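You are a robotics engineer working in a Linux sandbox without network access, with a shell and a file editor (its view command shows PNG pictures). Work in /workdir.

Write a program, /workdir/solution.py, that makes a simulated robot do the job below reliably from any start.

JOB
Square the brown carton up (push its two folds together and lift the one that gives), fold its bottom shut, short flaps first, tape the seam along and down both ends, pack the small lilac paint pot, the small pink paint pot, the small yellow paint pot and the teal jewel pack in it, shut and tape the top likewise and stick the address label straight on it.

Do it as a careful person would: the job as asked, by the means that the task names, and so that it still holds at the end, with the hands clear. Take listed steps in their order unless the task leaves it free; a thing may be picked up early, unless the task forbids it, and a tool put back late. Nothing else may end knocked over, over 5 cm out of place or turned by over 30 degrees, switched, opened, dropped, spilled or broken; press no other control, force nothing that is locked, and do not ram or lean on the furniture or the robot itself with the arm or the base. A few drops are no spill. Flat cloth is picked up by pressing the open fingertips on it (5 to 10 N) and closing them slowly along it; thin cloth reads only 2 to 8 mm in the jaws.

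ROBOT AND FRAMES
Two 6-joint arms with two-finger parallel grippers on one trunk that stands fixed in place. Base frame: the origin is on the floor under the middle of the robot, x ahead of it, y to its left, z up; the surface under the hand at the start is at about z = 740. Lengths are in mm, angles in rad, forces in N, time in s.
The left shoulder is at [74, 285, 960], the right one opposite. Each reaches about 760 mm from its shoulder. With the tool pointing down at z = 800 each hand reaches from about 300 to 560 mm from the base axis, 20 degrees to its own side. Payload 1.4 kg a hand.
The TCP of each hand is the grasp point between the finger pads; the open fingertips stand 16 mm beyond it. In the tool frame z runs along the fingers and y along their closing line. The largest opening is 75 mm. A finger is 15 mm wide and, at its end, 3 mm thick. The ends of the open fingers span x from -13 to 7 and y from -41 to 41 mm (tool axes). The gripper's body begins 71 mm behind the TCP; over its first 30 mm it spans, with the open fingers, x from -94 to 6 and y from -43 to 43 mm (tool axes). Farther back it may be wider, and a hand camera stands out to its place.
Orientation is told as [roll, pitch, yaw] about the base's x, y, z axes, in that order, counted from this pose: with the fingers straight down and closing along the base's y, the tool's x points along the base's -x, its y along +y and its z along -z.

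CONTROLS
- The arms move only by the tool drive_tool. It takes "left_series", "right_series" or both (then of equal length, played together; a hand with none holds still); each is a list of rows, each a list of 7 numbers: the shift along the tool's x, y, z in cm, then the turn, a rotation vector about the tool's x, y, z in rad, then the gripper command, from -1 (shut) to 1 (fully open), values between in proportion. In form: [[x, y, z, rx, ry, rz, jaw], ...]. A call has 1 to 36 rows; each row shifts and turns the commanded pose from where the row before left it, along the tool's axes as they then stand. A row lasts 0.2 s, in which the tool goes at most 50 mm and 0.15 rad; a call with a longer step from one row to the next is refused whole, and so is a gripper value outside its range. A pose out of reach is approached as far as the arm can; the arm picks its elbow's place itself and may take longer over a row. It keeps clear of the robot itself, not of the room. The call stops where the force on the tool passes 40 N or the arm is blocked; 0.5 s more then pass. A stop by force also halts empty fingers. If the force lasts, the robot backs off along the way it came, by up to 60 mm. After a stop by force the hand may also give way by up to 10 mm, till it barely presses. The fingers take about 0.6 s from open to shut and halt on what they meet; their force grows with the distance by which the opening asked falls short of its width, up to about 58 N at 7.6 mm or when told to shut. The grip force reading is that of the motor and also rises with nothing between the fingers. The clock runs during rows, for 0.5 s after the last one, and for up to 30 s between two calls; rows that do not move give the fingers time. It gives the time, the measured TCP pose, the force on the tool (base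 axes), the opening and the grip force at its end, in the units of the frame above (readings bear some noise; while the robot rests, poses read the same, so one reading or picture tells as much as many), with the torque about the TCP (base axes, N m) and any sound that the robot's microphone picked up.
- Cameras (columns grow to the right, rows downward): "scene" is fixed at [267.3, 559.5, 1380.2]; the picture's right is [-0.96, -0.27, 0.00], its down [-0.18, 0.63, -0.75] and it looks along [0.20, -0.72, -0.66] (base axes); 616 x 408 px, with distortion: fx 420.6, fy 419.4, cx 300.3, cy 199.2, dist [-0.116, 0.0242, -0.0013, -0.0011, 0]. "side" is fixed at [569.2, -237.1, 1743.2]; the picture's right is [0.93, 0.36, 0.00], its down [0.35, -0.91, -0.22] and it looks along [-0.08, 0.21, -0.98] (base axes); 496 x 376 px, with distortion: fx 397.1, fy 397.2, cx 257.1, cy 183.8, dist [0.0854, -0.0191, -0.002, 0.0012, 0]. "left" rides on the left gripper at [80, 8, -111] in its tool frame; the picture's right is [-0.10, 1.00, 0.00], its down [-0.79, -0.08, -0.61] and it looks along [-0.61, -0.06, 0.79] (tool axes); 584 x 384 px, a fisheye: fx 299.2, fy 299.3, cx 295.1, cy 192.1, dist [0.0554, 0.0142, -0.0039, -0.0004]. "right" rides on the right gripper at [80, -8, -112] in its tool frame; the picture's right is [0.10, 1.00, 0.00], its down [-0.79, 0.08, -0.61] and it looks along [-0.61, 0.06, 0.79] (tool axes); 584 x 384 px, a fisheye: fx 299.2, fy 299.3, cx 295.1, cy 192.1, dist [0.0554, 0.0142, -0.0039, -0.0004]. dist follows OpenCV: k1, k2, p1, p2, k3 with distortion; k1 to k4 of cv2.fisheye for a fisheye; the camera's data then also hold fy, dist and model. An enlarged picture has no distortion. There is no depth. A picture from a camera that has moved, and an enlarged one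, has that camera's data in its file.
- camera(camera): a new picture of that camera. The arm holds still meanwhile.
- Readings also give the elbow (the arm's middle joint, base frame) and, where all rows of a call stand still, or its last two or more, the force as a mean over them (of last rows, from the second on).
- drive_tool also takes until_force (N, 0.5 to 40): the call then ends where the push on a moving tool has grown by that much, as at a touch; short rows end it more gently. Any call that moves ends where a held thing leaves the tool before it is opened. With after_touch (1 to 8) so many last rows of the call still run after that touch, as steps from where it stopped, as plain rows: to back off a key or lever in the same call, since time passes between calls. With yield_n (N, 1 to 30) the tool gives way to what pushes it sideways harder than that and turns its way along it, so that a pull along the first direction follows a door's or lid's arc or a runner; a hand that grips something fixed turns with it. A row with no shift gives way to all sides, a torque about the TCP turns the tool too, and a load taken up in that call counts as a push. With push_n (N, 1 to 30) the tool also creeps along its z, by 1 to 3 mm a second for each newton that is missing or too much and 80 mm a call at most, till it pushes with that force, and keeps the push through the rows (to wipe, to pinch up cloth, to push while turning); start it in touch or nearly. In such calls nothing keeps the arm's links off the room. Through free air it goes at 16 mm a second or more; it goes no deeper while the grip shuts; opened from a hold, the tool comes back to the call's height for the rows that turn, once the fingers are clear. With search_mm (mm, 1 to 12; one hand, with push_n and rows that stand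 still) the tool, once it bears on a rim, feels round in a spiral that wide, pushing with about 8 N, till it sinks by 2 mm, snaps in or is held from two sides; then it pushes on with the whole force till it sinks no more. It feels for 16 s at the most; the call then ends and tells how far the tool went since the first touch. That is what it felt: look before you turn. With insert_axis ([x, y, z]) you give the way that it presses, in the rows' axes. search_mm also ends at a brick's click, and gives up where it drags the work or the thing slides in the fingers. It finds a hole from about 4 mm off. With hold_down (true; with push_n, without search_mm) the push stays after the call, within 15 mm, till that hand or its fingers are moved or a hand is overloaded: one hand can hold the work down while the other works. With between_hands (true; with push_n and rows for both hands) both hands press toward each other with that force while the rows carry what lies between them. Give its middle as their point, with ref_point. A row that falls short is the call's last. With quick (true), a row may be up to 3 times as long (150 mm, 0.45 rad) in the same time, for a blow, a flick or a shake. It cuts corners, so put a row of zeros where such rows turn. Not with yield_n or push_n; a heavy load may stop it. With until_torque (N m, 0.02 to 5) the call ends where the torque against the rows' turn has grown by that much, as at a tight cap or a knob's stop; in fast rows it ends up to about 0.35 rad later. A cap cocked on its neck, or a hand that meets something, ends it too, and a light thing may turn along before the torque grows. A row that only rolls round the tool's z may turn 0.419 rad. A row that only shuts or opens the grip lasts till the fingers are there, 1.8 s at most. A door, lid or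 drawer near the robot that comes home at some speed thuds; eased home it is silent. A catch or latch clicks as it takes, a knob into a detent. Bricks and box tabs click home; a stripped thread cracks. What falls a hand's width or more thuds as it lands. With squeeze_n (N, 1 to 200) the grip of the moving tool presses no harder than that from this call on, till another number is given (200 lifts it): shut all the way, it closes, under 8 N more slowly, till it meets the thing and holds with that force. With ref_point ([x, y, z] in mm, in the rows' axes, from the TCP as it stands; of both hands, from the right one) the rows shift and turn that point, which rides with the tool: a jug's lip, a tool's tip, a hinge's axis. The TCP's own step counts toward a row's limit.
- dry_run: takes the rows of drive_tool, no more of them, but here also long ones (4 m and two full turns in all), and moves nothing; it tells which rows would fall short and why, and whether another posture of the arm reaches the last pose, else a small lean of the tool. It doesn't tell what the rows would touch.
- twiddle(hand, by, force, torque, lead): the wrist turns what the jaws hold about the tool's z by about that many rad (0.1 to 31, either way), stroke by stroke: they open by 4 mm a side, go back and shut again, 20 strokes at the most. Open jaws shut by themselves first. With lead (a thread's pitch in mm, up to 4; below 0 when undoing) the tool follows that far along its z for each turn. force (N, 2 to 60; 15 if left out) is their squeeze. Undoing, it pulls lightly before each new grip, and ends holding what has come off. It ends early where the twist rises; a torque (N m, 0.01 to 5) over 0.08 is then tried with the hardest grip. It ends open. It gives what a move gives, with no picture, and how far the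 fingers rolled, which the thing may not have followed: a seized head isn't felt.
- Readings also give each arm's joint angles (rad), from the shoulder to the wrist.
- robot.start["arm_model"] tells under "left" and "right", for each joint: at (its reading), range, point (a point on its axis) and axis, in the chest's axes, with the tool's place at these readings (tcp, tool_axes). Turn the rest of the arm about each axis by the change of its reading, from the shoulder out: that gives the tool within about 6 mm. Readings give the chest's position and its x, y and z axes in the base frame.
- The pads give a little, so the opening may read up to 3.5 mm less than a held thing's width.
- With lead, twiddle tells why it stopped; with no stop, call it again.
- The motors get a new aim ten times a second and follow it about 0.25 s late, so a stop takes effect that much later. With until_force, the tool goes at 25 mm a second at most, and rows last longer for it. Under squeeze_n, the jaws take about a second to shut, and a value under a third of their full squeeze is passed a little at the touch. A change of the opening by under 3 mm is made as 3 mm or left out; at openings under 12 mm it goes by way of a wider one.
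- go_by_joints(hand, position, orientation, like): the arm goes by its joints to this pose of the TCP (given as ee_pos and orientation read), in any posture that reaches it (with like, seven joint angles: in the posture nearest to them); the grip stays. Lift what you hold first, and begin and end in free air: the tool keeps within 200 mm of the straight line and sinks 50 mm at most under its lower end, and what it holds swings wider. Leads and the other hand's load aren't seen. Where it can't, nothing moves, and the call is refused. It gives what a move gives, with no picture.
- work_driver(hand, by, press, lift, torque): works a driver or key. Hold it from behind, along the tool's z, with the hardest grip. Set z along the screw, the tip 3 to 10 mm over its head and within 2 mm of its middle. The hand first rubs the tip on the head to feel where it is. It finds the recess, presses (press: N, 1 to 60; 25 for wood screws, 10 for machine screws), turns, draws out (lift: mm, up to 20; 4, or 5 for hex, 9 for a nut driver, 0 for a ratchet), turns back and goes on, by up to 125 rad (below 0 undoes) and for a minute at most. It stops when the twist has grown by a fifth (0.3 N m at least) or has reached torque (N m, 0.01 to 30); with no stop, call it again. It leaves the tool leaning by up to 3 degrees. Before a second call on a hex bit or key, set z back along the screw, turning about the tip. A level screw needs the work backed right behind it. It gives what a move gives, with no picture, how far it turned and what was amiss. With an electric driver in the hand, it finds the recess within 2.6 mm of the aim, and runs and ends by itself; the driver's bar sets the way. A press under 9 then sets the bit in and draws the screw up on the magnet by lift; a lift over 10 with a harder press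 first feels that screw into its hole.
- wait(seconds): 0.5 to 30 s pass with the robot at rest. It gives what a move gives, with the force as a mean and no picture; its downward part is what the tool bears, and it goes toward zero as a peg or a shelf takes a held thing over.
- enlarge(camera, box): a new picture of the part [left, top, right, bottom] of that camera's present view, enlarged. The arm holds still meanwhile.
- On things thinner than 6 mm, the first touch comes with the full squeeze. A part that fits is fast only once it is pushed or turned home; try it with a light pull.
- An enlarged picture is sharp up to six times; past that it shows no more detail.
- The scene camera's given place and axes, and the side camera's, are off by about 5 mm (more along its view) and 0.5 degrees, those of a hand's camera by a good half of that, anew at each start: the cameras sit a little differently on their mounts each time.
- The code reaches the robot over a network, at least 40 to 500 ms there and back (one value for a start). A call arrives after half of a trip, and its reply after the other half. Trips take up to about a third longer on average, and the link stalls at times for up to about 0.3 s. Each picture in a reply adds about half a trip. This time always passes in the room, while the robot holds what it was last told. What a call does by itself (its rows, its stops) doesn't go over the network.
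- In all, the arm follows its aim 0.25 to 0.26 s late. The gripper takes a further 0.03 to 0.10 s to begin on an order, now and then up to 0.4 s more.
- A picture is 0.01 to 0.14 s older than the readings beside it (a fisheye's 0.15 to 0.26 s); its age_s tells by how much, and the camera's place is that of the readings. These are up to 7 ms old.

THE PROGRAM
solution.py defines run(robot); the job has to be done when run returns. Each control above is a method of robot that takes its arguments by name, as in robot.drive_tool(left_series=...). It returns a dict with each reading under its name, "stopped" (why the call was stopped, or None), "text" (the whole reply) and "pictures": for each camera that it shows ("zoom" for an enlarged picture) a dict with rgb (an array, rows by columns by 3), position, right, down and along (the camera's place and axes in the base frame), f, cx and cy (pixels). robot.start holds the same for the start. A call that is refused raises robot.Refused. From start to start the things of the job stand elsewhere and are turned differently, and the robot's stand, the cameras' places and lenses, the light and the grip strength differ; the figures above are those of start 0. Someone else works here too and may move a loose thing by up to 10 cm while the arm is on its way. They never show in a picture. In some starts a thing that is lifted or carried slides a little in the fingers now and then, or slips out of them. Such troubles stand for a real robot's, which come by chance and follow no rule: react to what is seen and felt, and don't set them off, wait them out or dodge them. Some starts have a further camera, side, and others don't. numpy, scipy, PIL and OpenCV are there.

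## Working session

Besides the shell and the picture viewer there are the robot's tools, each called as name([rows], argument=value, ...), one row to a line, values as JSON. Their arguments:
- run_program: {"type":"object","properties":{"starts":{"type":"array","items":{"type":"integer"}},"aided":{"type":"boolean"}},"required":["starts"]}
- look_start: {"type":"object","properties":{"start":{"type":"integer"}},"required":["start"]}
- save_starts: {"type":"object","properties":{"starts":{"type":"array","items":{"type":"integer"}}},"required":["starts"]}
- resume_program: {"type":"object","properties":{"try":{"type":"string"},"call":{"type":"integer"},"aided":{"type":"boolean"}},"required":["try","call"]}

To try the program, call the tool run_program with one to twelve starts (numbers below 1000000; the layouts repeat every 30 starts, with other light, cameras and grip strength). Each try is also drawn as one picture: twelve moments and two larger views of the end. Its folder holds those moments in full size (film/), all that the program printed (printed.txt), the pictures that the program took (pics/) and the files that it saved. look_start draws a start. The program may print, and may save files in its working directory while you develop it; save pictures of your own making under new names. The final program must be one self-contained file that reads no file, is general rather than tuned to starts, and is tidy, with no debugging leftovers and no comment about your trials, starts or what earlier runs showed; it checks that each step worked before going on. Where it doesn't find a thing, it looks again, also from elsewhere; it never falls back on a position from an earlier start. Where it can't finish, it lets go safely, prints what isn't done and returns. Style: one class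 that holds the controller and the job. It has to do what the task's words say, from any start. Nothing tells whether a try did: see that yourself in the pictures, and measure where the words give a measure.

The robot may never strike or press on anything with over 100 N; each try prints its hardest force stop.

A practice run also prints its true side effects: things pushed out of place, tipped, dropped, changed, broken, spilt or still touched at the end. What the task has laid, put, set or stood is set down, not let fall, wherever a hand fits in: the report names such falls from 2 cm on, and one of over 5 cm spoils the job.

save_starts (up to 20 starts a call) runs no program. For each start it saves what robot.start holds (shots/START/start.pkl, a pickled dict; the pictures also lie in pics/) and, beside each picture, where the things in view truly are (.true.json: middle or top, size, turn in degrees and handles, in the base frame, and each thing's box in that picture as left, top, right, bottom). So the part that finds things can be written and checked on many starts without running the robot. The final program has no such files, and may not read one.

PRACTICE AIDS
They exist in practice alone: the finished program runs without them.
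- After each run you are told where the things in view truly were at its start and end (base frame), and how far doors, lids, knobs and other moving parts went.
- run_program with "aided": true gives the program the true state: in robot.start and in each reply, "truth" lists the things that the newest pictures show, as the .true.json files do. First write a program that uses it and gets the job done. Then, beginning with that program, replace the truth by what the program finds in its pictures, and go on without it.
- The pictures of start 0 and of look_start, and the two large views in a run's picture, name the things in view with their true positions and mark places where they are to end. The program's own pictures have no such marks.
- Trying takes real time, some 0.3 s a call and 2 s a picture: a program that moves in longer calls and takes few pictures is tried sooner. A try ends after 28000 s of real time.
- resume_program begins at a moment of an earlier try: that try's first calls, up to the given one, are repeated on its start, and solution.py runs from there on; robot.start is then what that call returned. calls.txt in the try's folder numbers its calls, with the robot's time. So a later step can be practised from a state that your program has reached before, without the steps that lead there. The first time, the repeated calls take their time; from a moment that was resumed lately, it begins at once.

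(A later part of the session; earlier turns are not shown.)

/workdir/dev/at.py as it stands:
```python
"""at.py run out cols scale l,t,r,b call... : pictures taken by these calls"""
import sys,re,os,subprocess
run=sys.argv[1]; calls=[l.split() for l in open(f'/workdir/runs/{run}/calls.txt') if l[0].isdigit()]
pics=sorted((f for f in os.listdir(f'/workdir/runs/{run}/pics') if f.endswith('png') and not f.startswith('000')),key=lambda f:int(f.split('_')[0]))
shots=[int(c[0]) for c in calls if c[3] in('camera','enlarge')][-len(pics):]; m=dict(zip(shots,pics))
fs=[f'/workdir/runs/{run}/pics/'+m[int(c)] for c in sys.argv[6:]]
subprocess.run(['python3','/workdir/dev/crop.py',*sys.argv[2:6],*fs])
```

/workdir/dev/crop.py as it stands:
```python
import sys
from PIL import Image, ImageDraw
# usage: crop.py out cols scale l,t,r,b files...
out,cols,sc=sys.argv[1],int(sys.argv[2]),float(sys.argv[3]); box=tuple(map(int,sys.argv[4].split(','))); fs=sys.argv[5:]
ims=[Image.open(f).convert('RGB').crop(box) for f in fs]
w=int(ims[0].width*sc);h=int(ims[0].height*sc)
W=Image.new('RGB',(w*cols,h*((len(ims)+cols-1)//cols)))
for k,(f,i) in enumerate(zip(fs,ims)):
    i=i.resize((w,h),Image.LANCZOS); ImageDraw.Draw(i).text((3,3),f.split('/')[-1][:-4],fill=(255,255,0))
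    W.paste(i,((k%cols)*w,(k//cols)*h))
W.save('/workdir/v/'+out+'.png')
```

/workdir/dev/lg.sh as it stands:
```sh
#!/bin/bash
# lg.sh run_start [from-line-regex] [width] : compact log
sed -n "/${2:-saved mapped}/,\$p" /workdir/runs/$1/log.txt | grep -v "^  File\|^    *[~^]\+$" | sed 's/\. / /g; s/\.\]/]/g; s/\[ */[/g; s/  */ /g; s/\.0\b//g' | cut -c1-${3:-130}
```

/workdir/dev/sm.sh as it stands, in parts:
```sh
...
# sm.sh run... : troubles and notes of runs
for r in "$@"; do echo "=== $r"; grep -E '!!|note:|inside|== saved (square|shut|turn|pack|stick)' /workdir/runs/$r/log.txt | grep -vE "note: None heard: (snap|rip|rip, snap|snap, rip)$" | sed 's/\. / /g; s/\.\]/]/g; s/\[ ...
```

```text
         ~~~~^^
  File "solution.py", line 2509, in g
    try: r = f(s, *a, **k)
             ~^^^^^^^^^^^^
  File "solution.py", line 1958, in return_gun
    now = self.inspect('tape gun', ['left'])
  File "solution.py", line 2509, in g
    try: r = f(s, *a, **k)
             ~^^^^^^^^^^^^
  File "solution.py", line 1236, in inspect
    self.watch(h, self.middle(name), 400)
                  ~~~~~~~~~~~^^^^^^
  File "solution.py", line 1194, in middle
    blocks = self.things[name]
             ~~~~~~~~~~~^^^^^^
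KeyError: 'tape gun'

start 16: the program crashed; ended at 2742 s after 1763 calls; force stops 4, the hardest at 50 N; side effects: class gun is still touched; picture: runs/096_start16/film.png
truly, at the start (base frame, mm): brown carton middle [507.0, 48.0, 742.0], turned -112.0 degrees; small lilac paint pot middle [494.0, -273.0, 759.0], turned -89.0 degrees; brown carton inside top [466.0, 65.0, 818.0], turned -112.0 degrees; small pink paint pot middle [413.0, -282.0, 759.0], turned 114.0 degrees; small yellow paint pot middle [321.0, -279.0, 759.0], turned 173.0 degrees; teal jewel pack middle [357.0, -395.0, 753.0], turned -139.0 degrees; address label middle [591.0, -257.0, 815.0], turned -85.0 degrees; brown carton back bottom flap middle [369.0, -57.0, 751.0], turned to 0.0 degrees (shut 90.0, open 0.0); brown carton front bottom flap middle [425.0, 82.0, 742.0], turned to 0.0 degrees (shut 90.0, open 0.0); brown carton right bottom flap middle [359.0, -91.0, 744.0], turned to -0.0 degrees (shut 90.0, open 0.0); brown carton left bottom flap middle [442.0, 113.0, 748.0], turned to 0.0 degrees (shut 90.0, open 0.0); brown carton right wall middle [437.0, -123.0, 744.0], turned to 2.0 degrees (shut 90.0, open 0.0); brown carton back wall middle [451.0, -91.0, 751.0], turned to 178.0 degrees (shut 90.0, open 0.0); brown carton left wall middle [521.0, 81.0, 748.0], turned to 2.0 degrees (shut 90.0, open 0.0); label feeder middle [617.0, -255.0, 777.0], turned -85.0 degrees; brown carton back top flap middle [533.0, -124.0, 751.0], turned to 0.0 degrees (shut 90.0, open 0.0)
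truly, at the end (base frame, mm): brown carton middle [462.0, -57.0, 792.0], turned -144.0 degrees; small pink paint pot middle [450.0, -12.0, 764.0], turned 150.0 degrees; small yellow paint pot middle [418.0, -47.0, 765.0], turned 28.0 degrees; address label middle [591.0, -257.0, 815.0], turned -85.0 degrees; red tape gun middle [222.0, -93.0, 1054.0], turned 105.0 degrees; brown carton right top flap middle [328.0, -60.0, 877.0], turned to 6.9 degrees (shut 90.0, open 0.0); brown carton right wall middle [324.0, -62.0, 792.0], turned to 87.9 degrees (shut 90.0, open 0.0); brown carton back top flap middle [389.0, 34.0, 832.0], turned to 106.4 degrees (shut 90.0, open 0.0); brown carton front top flap middle [440.0, -27.0, 834.0], turned to 104.2 degrees (shut 90.0, open 0.0); brown carton back wall middle [367.0, 64.0, 792.0], turned to 92.1 degrees (shut 90.0, open 0.0); brown carton right bottom flap middle [354.0, -39.0, 745.0], turned to 89.7 degrees (shut 90.0, open 0.0); brown carton left top flap middle [504.0, 69.0, 877.0], turned to 1.3 degrees (shut 90.0, open 0.0); brown carton front bottom flap middle [440.0, -26.0, 742.0], turned to 90.0 degrees (shut 90.0, open 0.0); brown carton left wall middle [505.0, 70.0, 792.0], turned to 87.9 degrees (shut 90.0, open 0.0)
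truly, parts that move: brown carton back bottom flap turns from 90 (shut) to 0 (open) degrees: 0 at the start, -1.1 to 90.5 on the way, 90 at the end; brown carton front bottom flap turns from 90 (shut) to 0 (open) degrees: 0 at the start, -1.2 to 90.6 on the way, 90 at the end; brown carton right bottom flap turns from 90 (shut) to 0 (open) degrees: -0 at the start, -0 to 164.5 on the way, 89.7 at the end; brown carton left bottom flap turns from 90 (shut) to 0 (open) degrees: 0 at the start, 0 to 165.7 on the way, 89.7 at the end; brown carton right wall turns from 90 (shut) to 0 (open) degrees: 2 at the start, 2 to 135 on the way, 87.9 at the end; brown carton back wall turns from 90 (shut) to 0 (open) degrees: 178 at the start, 45 to 178 on the way, 92.1 at the end; brown carton left wall turns from 90 (shut) to 0 (open) degrees: 2 at the start, 2 to 135 on the way, 87.9 at the end; brown carton back top flap turns from 90 (shut) to 0 (open) degrees: 0 at the start, 0 to 106.5 on the way, 106.4 at the end
Taping once more: the tape does not stick all along
Taping once more: the carton does not stand right for taping
Taping once more: the tape does not stick all along
Trying to shut and tape the top: the tape does not stick
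Taping once more: the carton does not stand right for taping
Taping once more: the tape does not stick all along
Taping once more: the left hand cannot get at the carton
Taping once more: the tape gun is held up
Taping once more: the tape does not stick all along
Trying to shut and tape the top: the tape does not stick
Taping once more: the right hand cannot get at the carton
Taping once more: the right hand cannot get at the carton
Taping once more: the right hand cannot get at the carton
Taping once more: the right hand cannot get at the carton
Taping once more: the right hand cannot get at the carton
Trying to shut and tape the top: the tape does not stick
Traceback (most recent call last):
  File "solution.py", line 2628, in run
    s = Dev(robot); spying(s); s.verbose = False; carry_on(s)
                                                  ~~~~~~~~^^^
  File "solution.py", line 2572, in carry_on
    s.stop_after = None if last is None else STEPS[last]; s.work()
                                                          ~~~~~~^^
  File "solution.py", line 2395, in work
    if undone and (step != self.return_gun or self.gun_rest is None) or not self.persist(what, step):
                                                                            ~~~~~~~~~~~~^^^^^^^^^^^^
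  File "solution.py", line 2558, in _persist
    ok = Packer.persist(s, what, logged, tries); s.depth = 0
  File "solution.py", line 2405, in persist
    step()
    ~~~~^^
  File "solution.py", line 2553, in logged
    try: step()
         ~~~~^^
  File "solution.py", line 2509, in g
    try: r = f(s, *a, **k)
             ~^^^^^^^^^^^^
  File "solution.py", line 1958, in return_gun
    now = self.inspect('tape gun', ['left'])
  File "solution.py", line 2509, in g
    try: r = f(s, *a, **k)
             ~^^^^^^^^^^^^
  File "solution.py", line 1236, in inspect
    self.watch(h, self.middle(name), 400)
                  ~~~~~~~~~~~^^^^^^
  File "solution.py", line 1194, in middle
    blocks = self.things[name]
             ~~~~~~~~~~~^^^^^^
KeyError: 'tape gun'

start 18: the program ran to its end; ended at 2974 s after 1055 calls; force stops 0; side effects: none; picture: runs/096_start18/film.png
truly, at the start (base frame, mm): brown carton middle [509.0, -22.0, 742.0], turned -100.0 degrees; small lilac paint pot middle [370.0, -329.0, 759.0], turned 95.0 degrees; brown carton inside top [465.0, -15.0, 818.0], turned -100.0 degrees; small pink paint pot middle [297.0, -229.0, 759.0], turned -137.0 degrees; small yellow paint pot middle [472.0, -331.0, 759.0], turned 10.0 degrees; teal jewel pack middle [389.0, -432.0, 753.0], turned 148.0 degrees; address label middle [496.0, -452.0, 815.0], turned -97.0 degrees; brown carton front bottom flap middle [421.0, -7.0, 742.0], turned to 0.0 degrees (shut 90.0, open 0.0); brown carton left bottom flap middle [431.0, 27.0, 748.0], turned to 0.0 degrees (shut 90.0, open 0.0); brown carton back bottom flap middle [396.0, -155.0, 751.0], turned to 0.0 degrees (shut 90.0, open 0.0); brown carton right bottom flap middle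 [394.0, -190.0, 744.0], turned to -0.0 degrees (shut 90.0, open 0.0); label feeder middle [522.0, -455.0, 777.0], turned -97.0 degrees; brown carton left wall middle [515.0, 12.0, 748.0], turned to 2.0 degrees (shut 90.0, open 0.0); brown carton right wall middle [477.0, -205.0, 744.0], turned to 2.0 degrees (shut 90.0, open 0.0); brown carton back wall middle [483.0, -170.0, 751.0], turned to 178.0 degrees (shut 90.0, open 0.0); red tape gun middle [481.0, 215.0, 769.0], turned 8.0 degrees
truly, at the end (base frame, mm): brown carton middle [434.0, -67.0, 742.0], turned -73.0 degrees; small lilac paint pot middle [305.0, -500.0, 759.0], turned 121.0 degrees; brown carton inside top [392.0, -80.0, 818.0], turned -73.0 degrees; small pink paint pot middle [297.0, -229.0, 759.0], turned -137.0 degrees; small yellow paint pot middle [302.0, -361.0, 759.0], turned -2.0 degrees; teal jewel pack middle [389.0, -432.0, 753.0], turned 148.0 degrees; address label middle [496.0, -452.0, 815.0], turned -97.0 degrees; brown carton right bottom flap middle [382.0, -187.0, 818.0], turned to 0.1 degrees (shut 90.0, open 0.0); brown carton back bottom flap middle [342.0, -70.0, 894.0], turned to -0.5 degrees (shut 90.0, open 0.0); brown carton right wall middle [463.0, -163.0, 818.0], turned to 98.9 degrees (shut 90.0, open 0.0); label feeder middle [522.0, -455.0, 777.0], turned -97.0 degrees; red tape gun middle [483.0, 235.0, 769.0], turned 4.0 degrees; brown carton back wall middle [428.0, -45.0, 894.0], turned to 81.1 degrees (shut 90.0, open 0.0); brown carton front bottom flap middle [349.0, -92.0, 742.0], turned to 0.4 degrees (shut 90.0, open 0.0); brown carton left bottom flap middle [317.0, 27.0, 817.0], turned to -0.2 degrees (shut 90.0, open 0.0); brown carton left wall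 middle [399.0, 51.0, 818.0], turned to 98.9 degrees (shut 90.0, open 0.0)
truly, parts that move: brown carton front bottom flap turns from 90 (shut) to 0 (open) degrees: 0 at the start, 0 to 1.2 on the way, 0.4 at the end; brown carton left bottom flap turns from 90 (shut) to 0 (open) degrees: 0 at the start, -1.2 to 0.9 on the way, -0.2 at the end; brown carton back bottom flap turns from 90 (shut) to 0 (open) degrees: 0 at the start, -0.5 to 0.3 on the way, -0.5 at the end; brown carton right bottom flap turns from 90 (shut) to 0 (open) degrees: -0 at the start, -0 to 2.4 on the way, 0.1 at the end; brown carton left wall turns from 90 (shut) to 0 (open) degrees: 2 at the start, 2 to 135 on the way, 98.9 at the end; brown carton right wall turns from 90 (shut) to 0 (open) degrees: 2 at the start, 2 to 135 on the way, 98.9 at the end; brown carton back wall turns from 90 (shut) to 0 (open) degrees: 178 at the start, 45 to 178 on the way, 81.1 at the end; brown carton back top flap turns from 90 (shut) to 0 (open) degrees: 0 at the start, -1.8 to 0.1 on the way, -0.7 at the end
Trying to square the carton up: the carton does not square up
Trying to square the carton up: the carton does not square up
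Trying to square the carton up: the carton does not square up
Not done: square the carton up, shut and tape the bottom, turn the carton over, pack the goods, shut and tape the top, stick the label on, put the tape gun back

start 19: the program ran to its end; ended at 1614 s after 1007 calls; force stops 0; side effects: class carton right is still touched; picture: runs/096_start19/film.png
truly, at the start (base frame, mm): brown carton middle [517.0, 100.0, 742.0], turned -88.0 degrees; small lilac paint pot middle [349.0, -116.0, 759.0], turned 124.0 degrees; brown carton inside top [472.0, 99.0, 818.0], turned -88.0 degrees; small pink paint pot middle [490.0, -359.0, 759.0], turned -137.0 degrees; small yellow paint pot middle [417.0, -242.0, 759.0], turned -101.0 degrees; teal jewel pack middle [385.0, -327.0, 753.0], turned 141.0 degrees; address label middle [607.0, -231.0, 815.0], turned -99.0 degrees; brown carton front bottom flap middle [428.0, 98.0, 742.0], turned to 0.0 degrees (shut 90.0, open 0.0); brown carton left bottom flap middle [431.0, 133.0, 748.0], turned to 0.0 degrees (shut 90.0, open 0.0); brown carton back bottom flap middle [432.0, -52.0, 751.0], turned to 0.0 degrees (shut 90.0, open 0.0); brown carton right bottom flap middle [437.0, -87.0, 744.0], turned to -0.0 degrees (shut 90.0, open 0.0); brown carton left wall middle [516.0, 135.0, 748.0], turned to 2.0 degrees (shut 90.0, open 0.0); brown carton back wall middle [521.0, -50.0, 751.0], turned to 178.0 degrees (shut 90.0, open 0.0); label feeder middle [633.0, -235.0, 777.0], turned -99.0 degrees; brown carton left top flap middle [601.0, 137.0, 748.0], turned to 0.0 degrees (shut 90.0, open 0.0); brown carton front top flap middle [605.0, 102.0, 742.0], turned to 0.0 degrees (shut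 90.0, open 0.0)
truly, at the end (base frame, mm): brown carton middle [321.0, -137.0, 792.0], turned -162.0 degrees; address label middle [307.0, -96.0, 846.0], turned -71.0 degrees; brown carton front top flap middle [309.0, -100.0, 843.0], turned to 90.2 degrees (shut 90.0, open 0.0); brown carton right top flap middle [224.0, -86.0, 837.0], turned to 93.3 degrees (shut 90.0, open 0.0); brown carton right wall middle [188.0, -100.0, 793.0], turned to 87.5 degrees (shut 90.0, open 0.0); red tape gun middle [461.0, 326.0, 769.0], turned 10.0 degrees; brown carton back top flap middle [279.0, -29.0, 843.0], turned to 90.2 degrees (shut 90.0, open 0.0); brown carton front bottom flap middle [309.0, -100.0, 742.0], turned to 89.9 degrees (shut 90.0, open 0.0); brown carton left top flap middle [365.0, -43.0, 837.0], turned to 92.9 degrees (shut 90.0, open 0.0); brown carton back wall middle [267.0, 7.0, 793.0], turned to 92.5 degrees (shut 90.0, open 0.0)
truly, parts that move: brown carton front bottom flap turns from 90 (shut) to 0 (open) degrees: 0 at the start, 0 to 90.4 on the way, 89.9 at the end; brown carton left bottom flap turns from 90 (shut) to 0 (open) degrees: 0 at the start, 0 to 163.2 on the way, 89.7 at the end; brown carton back bottom flap turns from 90 (shut) to 0 (open) degrees: 0 at the start, 0 to 90.4 on the way, 89.9 at the end; brown carton right bottom flap turns from 90 (shut) to 0 (open) degrees: -0 at the start, -0 to 165.7 on the way, 89.7 at the end; brown carton left wall turns from 90 (shut) to 0 (open) degrees: 2 at the start, 2 to 135 on the way, 87.5 at the end; brown carton back wall turns from 90 (shut) to 0 (open) degrees: 178 at the start, 45 to 178 on the way, 92.5 at the end; brown carton left top flap turns from 90 (shut) to 0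 (open) degrees: 0 at the start, -1.4 to 164 on the way, 92.9 at the end; brown carton front top flap turns from 90 (shut) to 0 (open) degrees: 0 at the start, -1 to 90.7 on the way, 90.2 at the end
The parcel is packed, taped and labelled.
```

```bash
cd /workdir; for r in 63 38 41 43 14 16 36 19; do echo "== $r"; dev/lg.sh 096_start$r 'saved turn over' 110 | sed '/>> fold_\|>> tape/q' | grep -E 'saw carton|>> fold_|>> tape|saved pack' | tail -4 | cut -c1-75; done
```

```text
== 63
#663 saw carton (377 -52 51°) [843 88 6 0 6 -4] m0.75 err [-3.7 3.5] 0.2°
#703 saw carton (377 -52 51°) [843 88 5 -2 6 -4] m0.72 err [-3.5 2.7] 0.1°
== saved pack goods at call 717 t 1064.4
#717 t1064 >> fold_shorts
== 38
#719 saw carton (376 -39 51°) [843 88 1 -0 6 1] m0.79 err [1.6 0.6] -0.3°
#759 saw carton (373 -41 51°) [843 88 -1 1 7 -0] m0.79 err [1.5 0.9] -0.1°
== saved pack goods at call 773 t 1556.9
#773 t1557 >> fold_shorts
== 41
#611 saw carton (380 -56 51°) [843 89 3 0 4 -1] m0.59 err [-3.6 -1.2] 1.1°
#649 saw carton (379 -55 50°) [843 89 -0 1 6 -4] m0.65 err [-5.1 -0.1] -0.2
== saved pack goods at call 663 t 1033.6
#663 t1034 >> fold_shorts
== 43
#680 saw carton (383 -31 48°) [843 88 -1 -1 6 -4] m0.76 err [0.3 -2.6] 0.2°
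#693 saw carton (387 -24 47°) [843 88 -1 -2 6 -4] m0.74 err [0.2 -2.4] -0.2
== saved pack goods at call 707 t 1412.4
#707 t1412 >> fold_shorts
== 14
#639 saw carton (403 16 38°) [843 90 2 -1 4 -1] m0.58 err [-0.4 -3.2] -0.8°
#703 saw carton (402 17 38°) [843 89 -0 -1 6 -0] m0.60 err [-1.4 -1.7] -1.1
== saved pack goods at call 717 t 1006.6
#717 t1007 >> fold_shorts
== 16
#634 saw carton (379 -39 49°) [843 87 2 1 5 -2] m0.69 err [3.9 -3.7] 0.5°
#673 saw carton (379 -39 48°) [843 87 1 -1 5 -3] m0.74 err [4 -3.5] 0.1°
== saved pack goods at call 687 t 1149.2
#687 t1149 >> fold_shorts
== 36
#639 saw carton (408 10 51°) [843 88 6 3 -3 -1] m0.82 err [-5.3 -5.4] -1.1°
#704 saw carton (408 11 51°) [843 88 4 -3 -3 -0] m0.69 err [-6.1 -6.4] -0°
== saved pack goods at call 719 t 1276
#719 t1276 >> fold_shorts
== 19
#668 saw carton (379 -36 51°) [843 87 0 -0 -1 -2] m0.75 err [-6.7 -1.1] -0.
#707 saw carton (380 -36 50°) [843 87 1 -1 -2 -3] m0.79 err [-5.6 -1.6] -0.
== saved pack goods at call 721 t 1143.1
#721 t1143 >> fold_shorts
```

```bash
cd /workdir; for r in 63 41; do echo "== $r"; dev/lg.sh 096_start$r 'saved pack goods' 150 | sed '/>> tape/q' | awk '/T:/{ t=$0; sub(/^#[0-9]* /,"",t); if(t!=p) print; p=t; next} {print}' | grep -v 'leg [14]' | sed 's/ w0//g' | cut -c1-125 | head -34; done
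```

```text
== 63
== saved pack goods at call 717 t 1064.4
#717 t1064 > close
#717 t1064 >> fold_shorts
#717 t1064 >>> choose_station carton (400 4 90°) 0 70
 station (400 -21 90°) 
#717 t1064 >>> bring (400 -21 90°)
#723 saw carton (378 -51 52°) [843 89 4 -6 5 -1] m0.78 err [-3.1 4 ] 0.8°
#723 T: lb=89 rb=90 bt=6 ft=5 ([381, -55, 748], -129) 90
#725 T: bb=90 fb=90 lb=89 rb=90 ([381, -55, 748], -129) 90
#727 leg 2 l err [-0 2 -2] F [9 5 0] r err [1 -1 1] F [-9 -8 4] 
#728 T: bb=90 fb=90 lb=89 rb=90 ([383, -52, 748], -129) 90
#729 leg 3 l err [-14 -2 -4] F [3 4 -2] r err [13 -1 0] F [-5 -3 -0] 
#730 T: bb=90 fb=90 lb=89 rb=89 ([404, -23, 748], -85) 90
#732 T: bb=90 lb=89 rb=89 bt=6 ([404, -22, 748], -86) 90
#736 saw carton (405 -16 96°) [843 91 8 -4 5 -2] m0.70 err [0.7 5.7] 1.7°
#736 t1088 >>> choose_station carton (400 4 90°) 0 100
 station (405 -16 96°) stay
#742 saw carton (401 -19 95°) [843 88 5 -2 5 -4] m0.79 err [-2.6 3.3] 0.9°
#742 T: lb=89 rb=89 bt=6 ft=5 ([404, -22, 748], -86) 90
#746 note: 'stopped in row 23 (left hand): the force on the tool passed its limit at 40 N (the readings are from after the st
#746 leg 2 l err [0 0 0] F [0 1 6] r err [0 0 0] F [2 -1 5] stopped in row 23 (left hand): the force on the tool passed its l
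#747 T: lb=89 rb=89 bt=6 ft=5 lt=2 rt=2 ([466, -32, 748], -65) 90
#748 note: 'stopped in row 12 (left hand): the force on the tool passed its limit at 42 N (the readings are from after the st
#748 leg 3 l err [0 0 0] F [-2 3 6] r err [0 0 0] F [-2 -4 4] stopped in row 12 (left hand): the force on the tool passed its
#753 saw carton (464 -28 118°) [843 87 2 91 5 90] m0.56
#753 T: fb=90 lb=89 rb=89 bt=6 ft=5 lt=2 rt=2 None 90
== saved fold_shorts at call 753 t 1108.8
#753 t1109 >> fold_longs 0
#753 t1109 >>> choose_station carton (400 4 28°) 0 70
 station (400 4 22°) 
#753 t1109 >>> bring (400 4 22°)
#759 saw carton (465 -29 116°) [843 89 -1 91 3 90] m0.52 err [-1.9 3.3] 1.2°
#759 T: lb=89 rb=89 bt=6 ft=5 ([467, -32, 748], -65) 90
#761 T: bb=90 fb=90 lb=89 rb=89 ([467, -32, 748], -65) 90
== 41
== saved pack goods at call 663 t 1033.6
#663 t1034 > close
#663 t1034 >> fold_shorts
#663 t1034 >>> choose_station carton (400 2 90°) 0 70
 station (400 2 90°) 
#663 t1034 >>> bring (400 2 90°)
#669 saw carton (379 -57 49°) [843 88 -4 -0 6 -1] m0.75 err [-5 -2.5] -1.2°
#669 T: lb=90 rb=90 bt=6 ([384, -55, 748], -130) 90
#671 T: bb=90 fb=90 lb=90 rb=90 ([384, -55, 748], -130) 90
#673 leg 2 l err [-1 2 0] F [10 5 -0] r err [2 -1 -1] F [-9 -9 2] 
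#674 T: fb=90 lb=90 rb=90 ([385, -54, 748], -130) 90
#675 leg 3 l err [-12 -3 -1] F [3 3 -2] r err [13 -2 -2] F [-4 -5 -1] 
#676 T: bb=90 fb=90 lb=89 rb=89 ([408, -2, 748], -86) 90
#678 T: bb=90 lb=89 rb=89 bt=6 ([405, -1, 748], -87) 90
#682 saw carton (404 -1 92°) [843 90 2 0 4 -2] m0.73 err [-0.5 -0.2] -1°
#682 t1058 >>> choose_station carton (400 2 90°) 0 100
 station (404 -1 92°) stay
#688 saw carton (401 -1 92°) [843 89 -0 4 6 -4] m0.80 err [-4.5 -0.4] -1°
#688 T: lb=89 rb=89 bt=6 ([405, -1, 748], -87) 90
#692 note: 'stopped in row 24 (left hand): the force on the tool passed its limit at 40 N (the readings are from after the st
#692 leg 2 l err [0 0 0] F [2 0 5] r err [0 0 0] F [1 -1 8] stopped in row 24 (left hand): the force on the tool passed its l
#693 T: lb=89 rb=89 bt=6 lt=2 rt=2 ([469, -8, 748], -64) 90
#694 note: 'stopped in row 13 (left hand): the force on the tool passed its limit at 42 N (the readings are from after the st
#694 leg 3 l err [0 0 0] F [-5 4 0] r err [0 0 0] F [-4 -7 1] stopped in row 13 (left hand): the force on the tool passed its
#695 T: lb=89 rb=89 bt=6 lt=2 rt=2 ([469, -7, 748], -63) 90
#705 saw carton (437 37 95°) [843 90 -1 90 5 90] m0.61 err [-5.1 0.5] -1.2°
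#705 T: bb=90 lb=89 bt=6 ([442, 36, 748], -84) 90
== saved fold_shorts at call 705 t 1089.2
#705 t1089 >> fold_longs 0
#705 t1089 >>> choose_station carton (400 2 28°) 0 70
 station (400 27 28°) 
#705 t1089 >>> bring (400 27 28°)
#711 t1102 >>>> inspect carton
#717 saw carton (437 37 95°) [843 90 -1 90 8 90] m0.62 err [-5.5 1.4] -1.2°
```

```bash
cd /workdir; dev/lg.sh 096_start41 'saved pack goods' 150 | grep -A1 '^#689\|^#690\|^#691' | head; python3 dev/at.py 096_start41 a 3 2.0 150,20,420,240 690 693 695 >/dev/null; sed -n '686,696p' runs/096_start41/calls.txt | cut -c1-50 | tr '\n' ';'; for r in 093_start0 093_start1 093_start7 096_start36 096_start19; do dev/lg.sh $r 'saved pack goods' 150 | sed '/saved fold_shorts/q' | grep -E 'saw carton|leg 2' | tail -3 | head -2| cut -c1-90; done
```

```text
#689 leg 1 l err [-6 1 -3] F [-0 1 2] w0 r err [-4 2 -3] F [0 -1 3] w0 
#690 T: lb=89 rb=89 bt=6 ([405, -1, 748], -87) 90
#692 note: 'stopped in row 24 (left hand): the force on the tool passed its limit at 40 N (the readings are from after the stop); the commanded pose i
686 1067.8 s camera;687 1068.0 s camera;688 1068.2 s camera;689 1069.7 s drive_tool;690 1069.8 s camera;691 1070.9 s drive_tool;692 1076.3 s drive_tool;693 1076.5 s camera;694 1079.8 s drive_tool;695 1080.0 s camera;696 1080.2 s camera;#747 saw carton (402 18 94°) [843 88 0 -4 2 -2] m0.78 err [-1.9 1.1] -0.2°
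#751 leg 2 l err [-7 13 -12] F [-3 0 1] w0 r err [-2 -6 -1] F [-5 -0 2] w0 
#647 saw carton (397 2 94°) [843 89 -1 -3 2 -3] m0.79 err [-4.8 -0.6] 0.3°
#651 leg 2 l err [-7 18 -4] F [-4 1 1] w0 r err [-2 -13 -6] F [-4 -1 1] w0 
#626 saw carton (401 -22 92°) [843 86 0 -3 4 -1] m0.72 err [-9.4 -1.7] 1°
#630 leg 2 l err [-6 12 -8] F [-3 0 1] w0 r err [-10 -11 -3] F [-4 0 1] w0 
#745 saw carton (395 42 94°) [843 91 2 -4 4 0] m0.74 err [-5.8 -4.9] 0.3°
#749 leg 2 l err [-5 8 -5] F [-3 -0 0] w0 r err [-2 -1 1] F [-3 0 3] w0 
#746 saw carton (401 20 94°) [843 88 -0 -5 3 -4] m0.77 err [-4.1 -0.6] -0.1°
#750 leg 2 l err [-9 12 -5] F [-2 0 1] w0 r err [-2 -15 -6] F [-4 -1 -0] w0 
```

View /workdir/v/a.png

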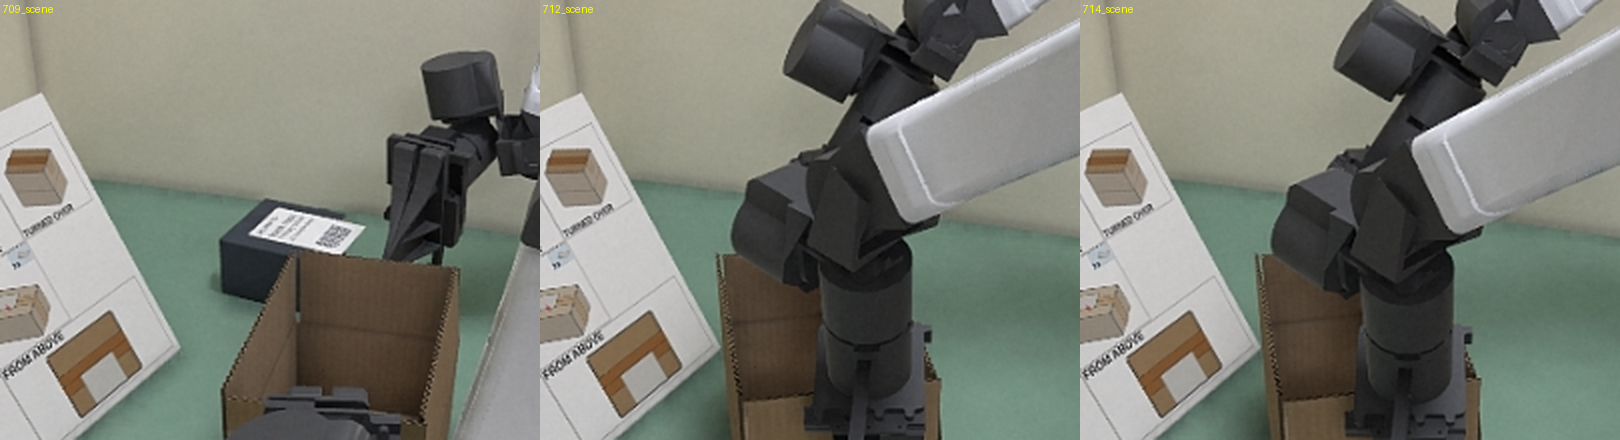

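```bash
cd /workdir; for r in 096_start63 096_start41 096_start38 096_start14 096_start36 096_start19 093_start0 093_start7; do echo -n "$r: "; dev/lg.sh $r 'saved square' 150 | sed '/saved pack goods/q' | awk '/>>* (fold_longs|tape_seam|flip|pack|put_in)/{printf "|%s ", $4} /T:/{ s=""; for(i=1;i<=NF;i++) if($i ~ /^(bt|ft)=/) s=s $i; if(s!=p && s!="") printf "%s%s ", $1, s; if(s!="")p=s}' | cut -c1-420; echo; done
```

```text
096_start63: |fold_longs #220ft=1 #263bt=4ft=-2 #265bt=2 #281bt=1 #285ft=3 #287bt=18ft=-5 #289bt=7 #309bt=8 #311bt=3ft=17 #313bt=4ft=6 #336bt=5ft=6 #376ft=6 |tape_seam |flip #445bt=6ft=6 #451bt=6ft=5 |pack |put_in #515ft=5 #519bt=6ft=5 |put_in #552bt=6 #556bt=6ft=5 #609ft=5 #613bt=6ft=5 |put_in #669bt=6 #673bt=6ft=5 |put_in #709ft=5 #713bt=6ft=5 

096_start41: #149ft=1 |fold_longs #230bt=4 #232bt=2 #248bt=1 #252ft=3 #254bt=18ft=-3 #256bt=7 #276bt=8 #280bt=7 |tape_seam #390ft=1 |flip #396bt=7ft=1 #402bt=7 #405bt=6 |pack |put_in |put_in |put_in |put_in 

096_start38: #266ft=2 |fold_longs #323bt=5 #325bt=1 #345ft=3 #347bt=18ft=-4 #349bt=7 #369bt=9 #371bt=17ft=-4 #373bt=8 #394bt=7 |tape_seam |flip |pack |put_in |put_in |put_in |put_in 

096_start14: |fold_longs #212ft=1 #257bt=7ft=-6 #259bt=1 #279ft=4 #281bt=18 #283bt=8 #304bt=7 #308bt=6 |tape_seam |flip #414bt=7 #423bt=6 |pack |put_in |put_in |put_in |put_in 

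096_start36: |fold_longs #203ft=2 #256bt=4 #258bt=2 #278ft=3 #280bt=6 #282bt=1ft=2 #292ft=2 #305bt=4ft=2 #307bt=1ft=2 #317ft=2 |tape_seam #411ft=1 |flip |pack |put_in |put_in |put_in |put_in 

096_start19: #249ft=1 #271ft=2 |fold_longs #283ft=1 #328bt=-1ft=5 #330ft=2 |tape_seam #442ft=1 |flip |pack |put_in |put_in |put_in |put_in 

093_start0: |fold_longs #316bt=6ft=-5 #318bt=2 |tape_seam #425ft=1 |flip |pack |put_in |put_in |put_in |put_in 

093_start7: |fold_longs #179ft=2 #223bt=9ft=-4 #225bt=1 |tape_seam #341ft=2 |flip |pack |put_in |put_in |put_in |put_in 
```

```bash
cd /workdir; for r in 096_start41 096_start14 096_start36 096_start19; do echo "== $r"; dev/lg.sh $r 'saved square' 150 | sed '/saved fold_longs/q' | sed -n '/>> fold_longs/,$p' | awk '/ bring/{b=1} /stay/{b=0} !b' | grep -A1 -E 'leg [34]|saw carton' | grep -E 'leg 3|T:|saw' | sed 's/ w0//g; s/ err \[[^]]*\] *[-0-9.]*°//; s/lb=[0-9]* rb=[0-9]*//' | awk '/saw/{l=$0; next} /leg 3/{print l; print; n=2; next} n>0{print; n--}' | cut -c1-100; done
```

```text
== 096_start41
#221 saw carton (399 27 32°) [917 92 -2 89 -0 88] m0.91
#229 leg 3 l err [5 0 20] F [-9 9 14] r err [2 -9 0] F [-3 -11 9] 
#230 T: bb=90 fb=75  bt=4 ([410, 26, 911], -149) 90
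#232 T: bb=51 fb=42  bt=2 ([413, 27, 911], -151) 90
#246 saw carton (405 26 29°) [917 92 42 90 42 90] m0.89
#253 leg 3 l err [-6 5 1] F [-11 11 13] r err [22 -4 18] F [0 -7 11] 
#254 T: bb=75 fb=90  bt=18 ft=-3 ([407, 27, 909], -152) 91
#256 T: bb=48 fb=52  bt=7 ([403, 34, 911], -153) 90
#270 saw carton (395 33 27°) [917 92 44 90 43 90] m0.87
#277 leg 3 l err [2 -2 3] F [-3 2 9] r err [-5 2 1] F [-2 -2 9] 
#278 T: bb=86 fb=90  ([402, 19, 911], -154) 90
#280 T: bb=51 fb=53  bt=7 ([401, 22, 911], -154) 90
== 096_start14
#248 saw carton (428 45 30°) [917 92 -2 91 -2 91] m0.81
#256 leg 3 l err [0 -6 27] F [-10 7 15] r err [2 -7 0] F [-5 -9 10] 
#257 T: bb=90 fb=69  bt=7 ft=-6 ([437, 39, 911], -149) 90
#259 T: bb=51 fb=38  bt=1 ([441, 41, 911], -152) 90
#273 saw carton (438 40 27°) [917 92 46 89 39 85] m0.87
#280 leg 3 l err [-4 -0 0] F [-7 6 13] r err [2 3 2] F [-3 -1 9] 
#281 T: bb=89 fb=90  bt=18 None 92
#283 T: bb=52 fb=51  bt=8 None 90
== 096_start36
#247 saw carton (398 44 25°) [917 92 -1 90 -0 92] m0.93
#255 leg 3 l err [2 -3 20] F [-10 8 15] r err [3 -9 0] F [-2 -9 11] 
#256 T: bb=90 fb=75  bt=4 ([412, 44, 911], -154) 90
#258 T: bb=52 fb=42  bt=2 ([412, 46, 911], -155) 90
#272 saw carton (402 44 25°) [917 93 41 89 42 90] m0.89
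#279 leg 3 l err [-0 -5 3] F [-3 1 9] r err [-1 2 1] F [-1 -2 9] 
#280 T: bb=90 fb=85  bt=6 ([401, 56, 911], -157) 90
#282 T: bb=53 fb=48  bt=1 ft=2 ([399, 60, 911], -158) 90
#296 saw carton (389 58 22°) [917 93 -22 83 47 91] m0.84
#304 leg 3 l err [-0 -6 3] F [-2 2 10] r err [1 -0 2] F [-2 -2 8] 
#305 T: bb=90 fb=85  bt=4 ft=2 ([387, 72, 911], -160) 90
#307 T: bb=53 fb=49  bt=1 ft=2 ([386, 74, 911], -160) 90
== 096_start19
#319 saw carton (399 19 28°) [917 93 -1 89 1 93] m0.83
#327 leg 3 l err [4 -4 4] F [-1 1 8] r err [5 -0 2] F [-2 -2 9] 
#328 T: bb=90 fb=86  bt=-1 ft=5 ([404, 26, 911], -152) 90
#330 T: bb=51 fb=48  ft=2 ([406, 23, 911], -152) 90
```

```bash
cd /workdir; c() { awk '/T:/{next} {print}' | sed 's/ w[0-9]*//g; s/out of reach, approached as far as the arm can/OOR/'; }; for r in 39 40; do echo "== $r"; dev/lg.sh 096_start$r 'saved find' 260 | sed '/TROUBLE/q' | c | tail -9 | cut -c1-250; done; echo == 42;  dev/lg.sh 096_start42 'saved find' 200 | sed '/TROUBLE/q' | c | grep -E 'station|saw blank|TROUBLE|relocate' | grep -v choose | cut -c1-170 | tail -14; echo == 18; dev/lg.sh 096_start18 'saved find' 200 | sed '/TROUBLE/q' | c | grep -E ' station|saw (blank|carton)|TROUBLE|tip_up|open_bl' | cut -c1-70 | head -32
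```

```text
== 39
#176 saw blank (407 -33 90°) [93] m0.90 err [-62.7 -49.8] -2.6°
#182 saw blank (468 17 92°) [75] m0.85 err [-2.4 -0.3] -0.6°
#182 t355 > choose_station blank (400 30 95°) 0 70
 station (400 -44 95°) 
#182 t355 > slide_blank (400 -44 95°)
#184 note: None right hand OOR: row 8 (row 8: the armould meet the other arm; short by 20 mm and 0.017 rad)
#186 note: None right hand OOR: row 1 (row 1: the armould meet the other arm; short by 18 mm and 0.035 rad)
#188 note: None right hand OOR: row 1 (row 1: the armould meet the other arm; short by 18 mm and 0.035 rad)
!! TROUBLE square the carton up Trouble('the right arm is held up on itsay') [('erect', 1713), ('position', 1566), ('slide_blank', 1585), ('approach', 1365), ('travel', 919)]
== 40
#277 saw blank (516 100 110°) [76] m0.76 err [-52.1 -36.5] -0°
#283 saw blank (571 131 110°) [86] m0.76 err [3.2 -5.1] -0.3°
#283 t608 > choose_station blank (400 31 95°) 0 70
 station (450 -19 111°) 
#283 t608 > slide_blank (450 -19 111°)
#285 note: None right hand OOR: row 6 (row 6: the armould meet the other arm; short by 26 mm and 0.14 rad)
#287 note: None right hand OOR: row 1 (row 1: the armould meet the other arm; short by 10 mm and 0.052 rad)
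#289 note: None right hand OOR: row 1 (row 1: the armould meet the other arm; short by 26 mm and 0.122 rad)
!! TROUBLE square the carton up Trouble('the right arm is held up on itsay') [('erect', 1713), ('position', 1566), ('slide_blank', 1585), ('approach', 1365), ('travel', 919)]
== 42
 station (350 120 102°) via (337 155 143°)
#88 t151 > relocate lilac pot 0
#119 saw blank (398 213 143°) [0] m0.80 err [-2.1 -7.2] -0°
#129 saw blank (349 161 148°) [1] m0.91 err [-2.9 -4.7] 0.9°
 station (375 145 94°) via (317 129 148°)
#135 saw blank (349 161 148°) [1] m0.87 err [-3 -4.9] 1°
#145 saw blank (325 135 147°) [1] m0.92 err [-2.9 -4.5] -0°
 station (375 145 94°) 
#151 saw blank (324 133 147°) [1] m0.88 err [-3.8 -5.6] 0.1°
#161 saw blank (356 145 126°) [1] m0.89 err [-3.5 -3.8] -0.5°
 station (400 95 102°) 
#167 saw blank (355 142 127°) [1] m0.80 err [-3.8 -6.9] -0.4°
#177 saw blank (354 144 126°) [2] m0.87 err [-3.6 -4.6] -0.9°
!! TROUBLE square the carton up Trouble('the left hand cannot get at the blank') [('erect', 1720), ('open_blank', 1650), ('approach', 1361)]
== 18
 station (425 -70 119°) 
#103 saw blank (505 -22 80°) [1] m0.91 err [-4.1 -0.1] 0.4°
#113 saw blank (430 -55 117°) [1] m0.91 err [-2.2 1.3] -0.4°
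 station (430 -55 117°) stay
#113 t214 > open_blank 25
#119 saw blank (429 -55 117°) [1] m0.90 err [-2.7 1.5] -0.2°
#136 saw blank (429 -48 116°) [21] m0.87 err [-2.4 0.9] -0.3°
#136 t256 > open_blank 85
#141 saw blank (429 -48 115°) [21] m0.93 err [-1.9 1.1] -0.6°
#165 saw blank (439 -53 109°) [94] m0.84 err [-1.4 0.3] -0.2°
#165 t373 > tip_up
#171 saw blank (437 -51 109°) [94] m0.85 err [-3.3 2.5] 0.1°
#181 saw blank (437 -51 109°) [94] m0.85
#193 saw blank (502 -17 95°) [96] m0.51 err [2.7 -47.8] -0.1°
#193 t427 > tip_up
#199 saw blank (496 36 95°) [70] m0.77 err [-2.6 5.4] -0.2°
#205 saw blank (497 37 94°) [70] m0.75 err [-2.2 6.1] -0.7°
#215 saw blank (497 37 94°) [70] m0.75 err [-60.2 -18.9] 0.3°
#221 saw blank (554 59 94°) [79] m0.76 err [-2.7 2.9] -0.2°
 station (425 -70 119°) 
#227 saw blank (554 62 94°) [77] m0.77 err [-3.2 6.2] -0.1°
#238 saw blank (435 -48 124°) [16] m0.83 err [-1.1 2.1] -0.7°
 station (435 -48 124°) stay
#238 t540 > open_blank 85
#243 saw blank (435 -48 124°) [17] m0.93 err [-1.1 1.7] -0.9°
#267 saw blank (441 -51 119°) [94] m0.82 err [-0.8 -0.4] -0.3°
#267 t662 > tip_up
#273 saw blank (439 -50 119°) [94] m0.89 err [-2.5 1.4] 0.1°
#283 saw blank (439 -50 119°) [94] m0.89 err [-37.5 -74.6] 8.1°
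#295 saw blank (474 28 111°) [68] m0.80 err [-2.7 3.2] -0.2°
#295 t714 > open_blank 85
#301 saw blank (475 26 110°) [69] m0.86 err [-2.4 1.1] -0.8°
```

```bash
cd /workdir; for r in 096_start{39,40,18,63,36,38,41,43,14,16,19} 093_start{2,0,1,4,7,17,21,26}; do echo -n "$r n=$(grep -c '> tip_up' runs/$r/log.txt) "; dev/lg.sh $r 'saved find' 200 | sed -n '/> tip_up/,$p' | sed '/leg 4/q' | awk '/saw blank/{s=$4" "$5" "$6" "$7} /T:/{ if(!t) t=$3" "$4; if(l3) {u=$3" "$4" "$NF; l3=0}} /leg 2/{sub(/.*leg 2 /,""); gsub(/ w0|err /,""); a=$0} /leg 3/{sub(/.*leg 3 /,""); gsub(/ w0|err /,""); b=$0; l3=1} END{print s, t, "|", a, "|", b}' | cut -c1-210; done; python3 dev/at.py 096_start39 a 4 1.6 130,60,420,300 $(dev/lg.sh 096_start39 'saved find' 200 | sed -n '/> tip_up/,$p' | sed '/leg 4/q' | grep -A1 'leg [123]' | grep T: | cut -d' ' -f1 | tr -d '#') 2>&1 | tail -1
```

```text
096_start39 n=1 (407 -33 90°) [93] None 0 | l [3 0 2] F [-3 9 4] r [-6 -3 -3] F [1 -9 1]  | l [-6 -15 6] F [-5 2 -1] r [-7 14 5] F [-6 0 -2] 
096_start40 n=5 (455 39 117°) [93] None 0 | l [3 -2 5] F [-5 6 4] r [-2 -3 -5] F [7 -5 0]  | l [2 -13 9] F [-6 0 1] r [-17 17 7] F [-9 -4 -1] 
096_start18 n=14 (437 -51 109°) [94] None 0 | l [4 -1 6] F [-4 9 3] r [1 -4 -2] F [6 -8 1]  | l [5 -15 18] F [-4 2 0] r [-11 17 4] F [-6 -1 -1] 
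096_start63 n=1 (434 -25 92°) [93] None 0 | l [-0 -0 1] F [-3 8 2] r [0 -2 0] F [-1 -9 2]  | l [10 1 7] F [-5 5 0] r [5 -2 5] F [-6 -4 1] 
096_start36 n=1 (413 94 91°) [94] None 0 | l [-5 -1 -2] F [1 9 -0] r [3 1 5] F [-3 -9 4]  | l [-0 -2 1] F [-5 5 -1] r [3 2 4] F [-7 -6 -0] 
096_start38 n=2 (410 6 98°) [94] None None | l [1 0 2] F [-4 9 5] r [-7 2 -2] F [2 -8 4]  | l [-3 -19 7] F [-6 -0 -1] r [-9 16 7] F [-5 -1 -0] 
096_start41 n=1 (368 -34 84°) [93] None None | l [-1 0 1] F [-1 9 2] r [1 -2 1] F [-2 -10 4]  | l [4 0 6] F [-4 5 2] r [5 -2 5] F [-5 -5 1] 
096_start43 n=1 (405 16 92°) [93] None None | l [1 3 0] F [-2 10 4] r [-1 -1 2] F [-2 -9 4]  | l [6 1 5] F [-5 5 1] r [9 -1 7] F [-5 -5 1] 
096_start14 n=1 (417 101 105°) [89] None 0 | l [3 2 2] F [-5 8 6] r [-0 0 1] F [0 -7 4]  | l [5 1 4] F [-6 3 1] r [5 1 5] F [-6 -7 0] 
096_start16 n=1 (448 4 80°) [93] None 0 | l [-0 -0 -2] F [4 8 2] r [-0 -1 2] F [-4 -9 5]  | l [1 1 5] F [-7 7 1] r [9 0 9] F [-5 -4 1] 
096_start19 n=1 (404 8 95°) [94] None None | l [-0 0 2] F [-4 9 5] r [-1 -1 0] F [-0 -8 4]  | l [5 1 7] F [-5 6 1] r [9 0 8] F [-4 -4 1] 
093_start2 n=1 (401 -67 110°) [94] ([365, -77, | l [3 1 3] F [-6 10 4] r [3 -5 -2] F [6 -8 -1]  | l [3 -16 12] F [-5 2 -0] r [-15 14 5] F [-6 -0 -1] 
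093_start0 n=1 (405 35 86°) [93] None None | l [-7 2 -3] F [0 9 3] r [-2 -0 2] F [-4 -9 6]  | l [-0 0 2] F [-3 3 -1] r [5 1 9] F [-5 -5 0] 
093_start1 n=1 (398 -8 86°) [94] None 0 | l [1 3 -3] F [-1 10 2] r [1 -0 2] F [-4 -9 5]  | l [6 0 6] F [-4 6 1] r [8 -1 6] F [-4 -6 1] 
093_start4 n=1 (412 98 111°) [93] None None | l [-1 1 1] F [-6 9 4] r [-4 -2 -2] F [2 -8 4]  | l [5 1 5] F [-5 2 -0] r [3 -1 9] F [-5 -6 -0] 
093_start7 n=1 (379 90 97°) [93] None None | l [-6 -0 -2] F [0 7 -1] r [-0 2 3] F [-2 -8 3]  | l [9 -5 14] F [-4 3 5] r [6 -2 6] F [-4 -8 1] 
093_start17 n=1 (410 -12 84°) [92] None None | l [1 2 -0] F [2 9 2] r [-1 -0 2] F [-5 -8 4]  | l [7 1 6] F [-5 4 2] r [7 -1 6] F [-6 -6 1] 
093_start21 n=1 (401 95 107°) [93] None None | l [-5 2 -1] F [-6 9 5] r [1 0 -0] F [0 -7 2]  | l [5 -1 5] F [-6 3 1] r [4 -3 5] F [-5 -6 -1] 
093_start26 n=1 (400 31 81°) [93] None None | l [-5 1 -1] F [3 8 -1] r [5 -2 2] F [-4 -10 6]  | l [3 -2 5] F [-5 5 -0] r [3 -2 0] F [-6 -6 -0] 
```

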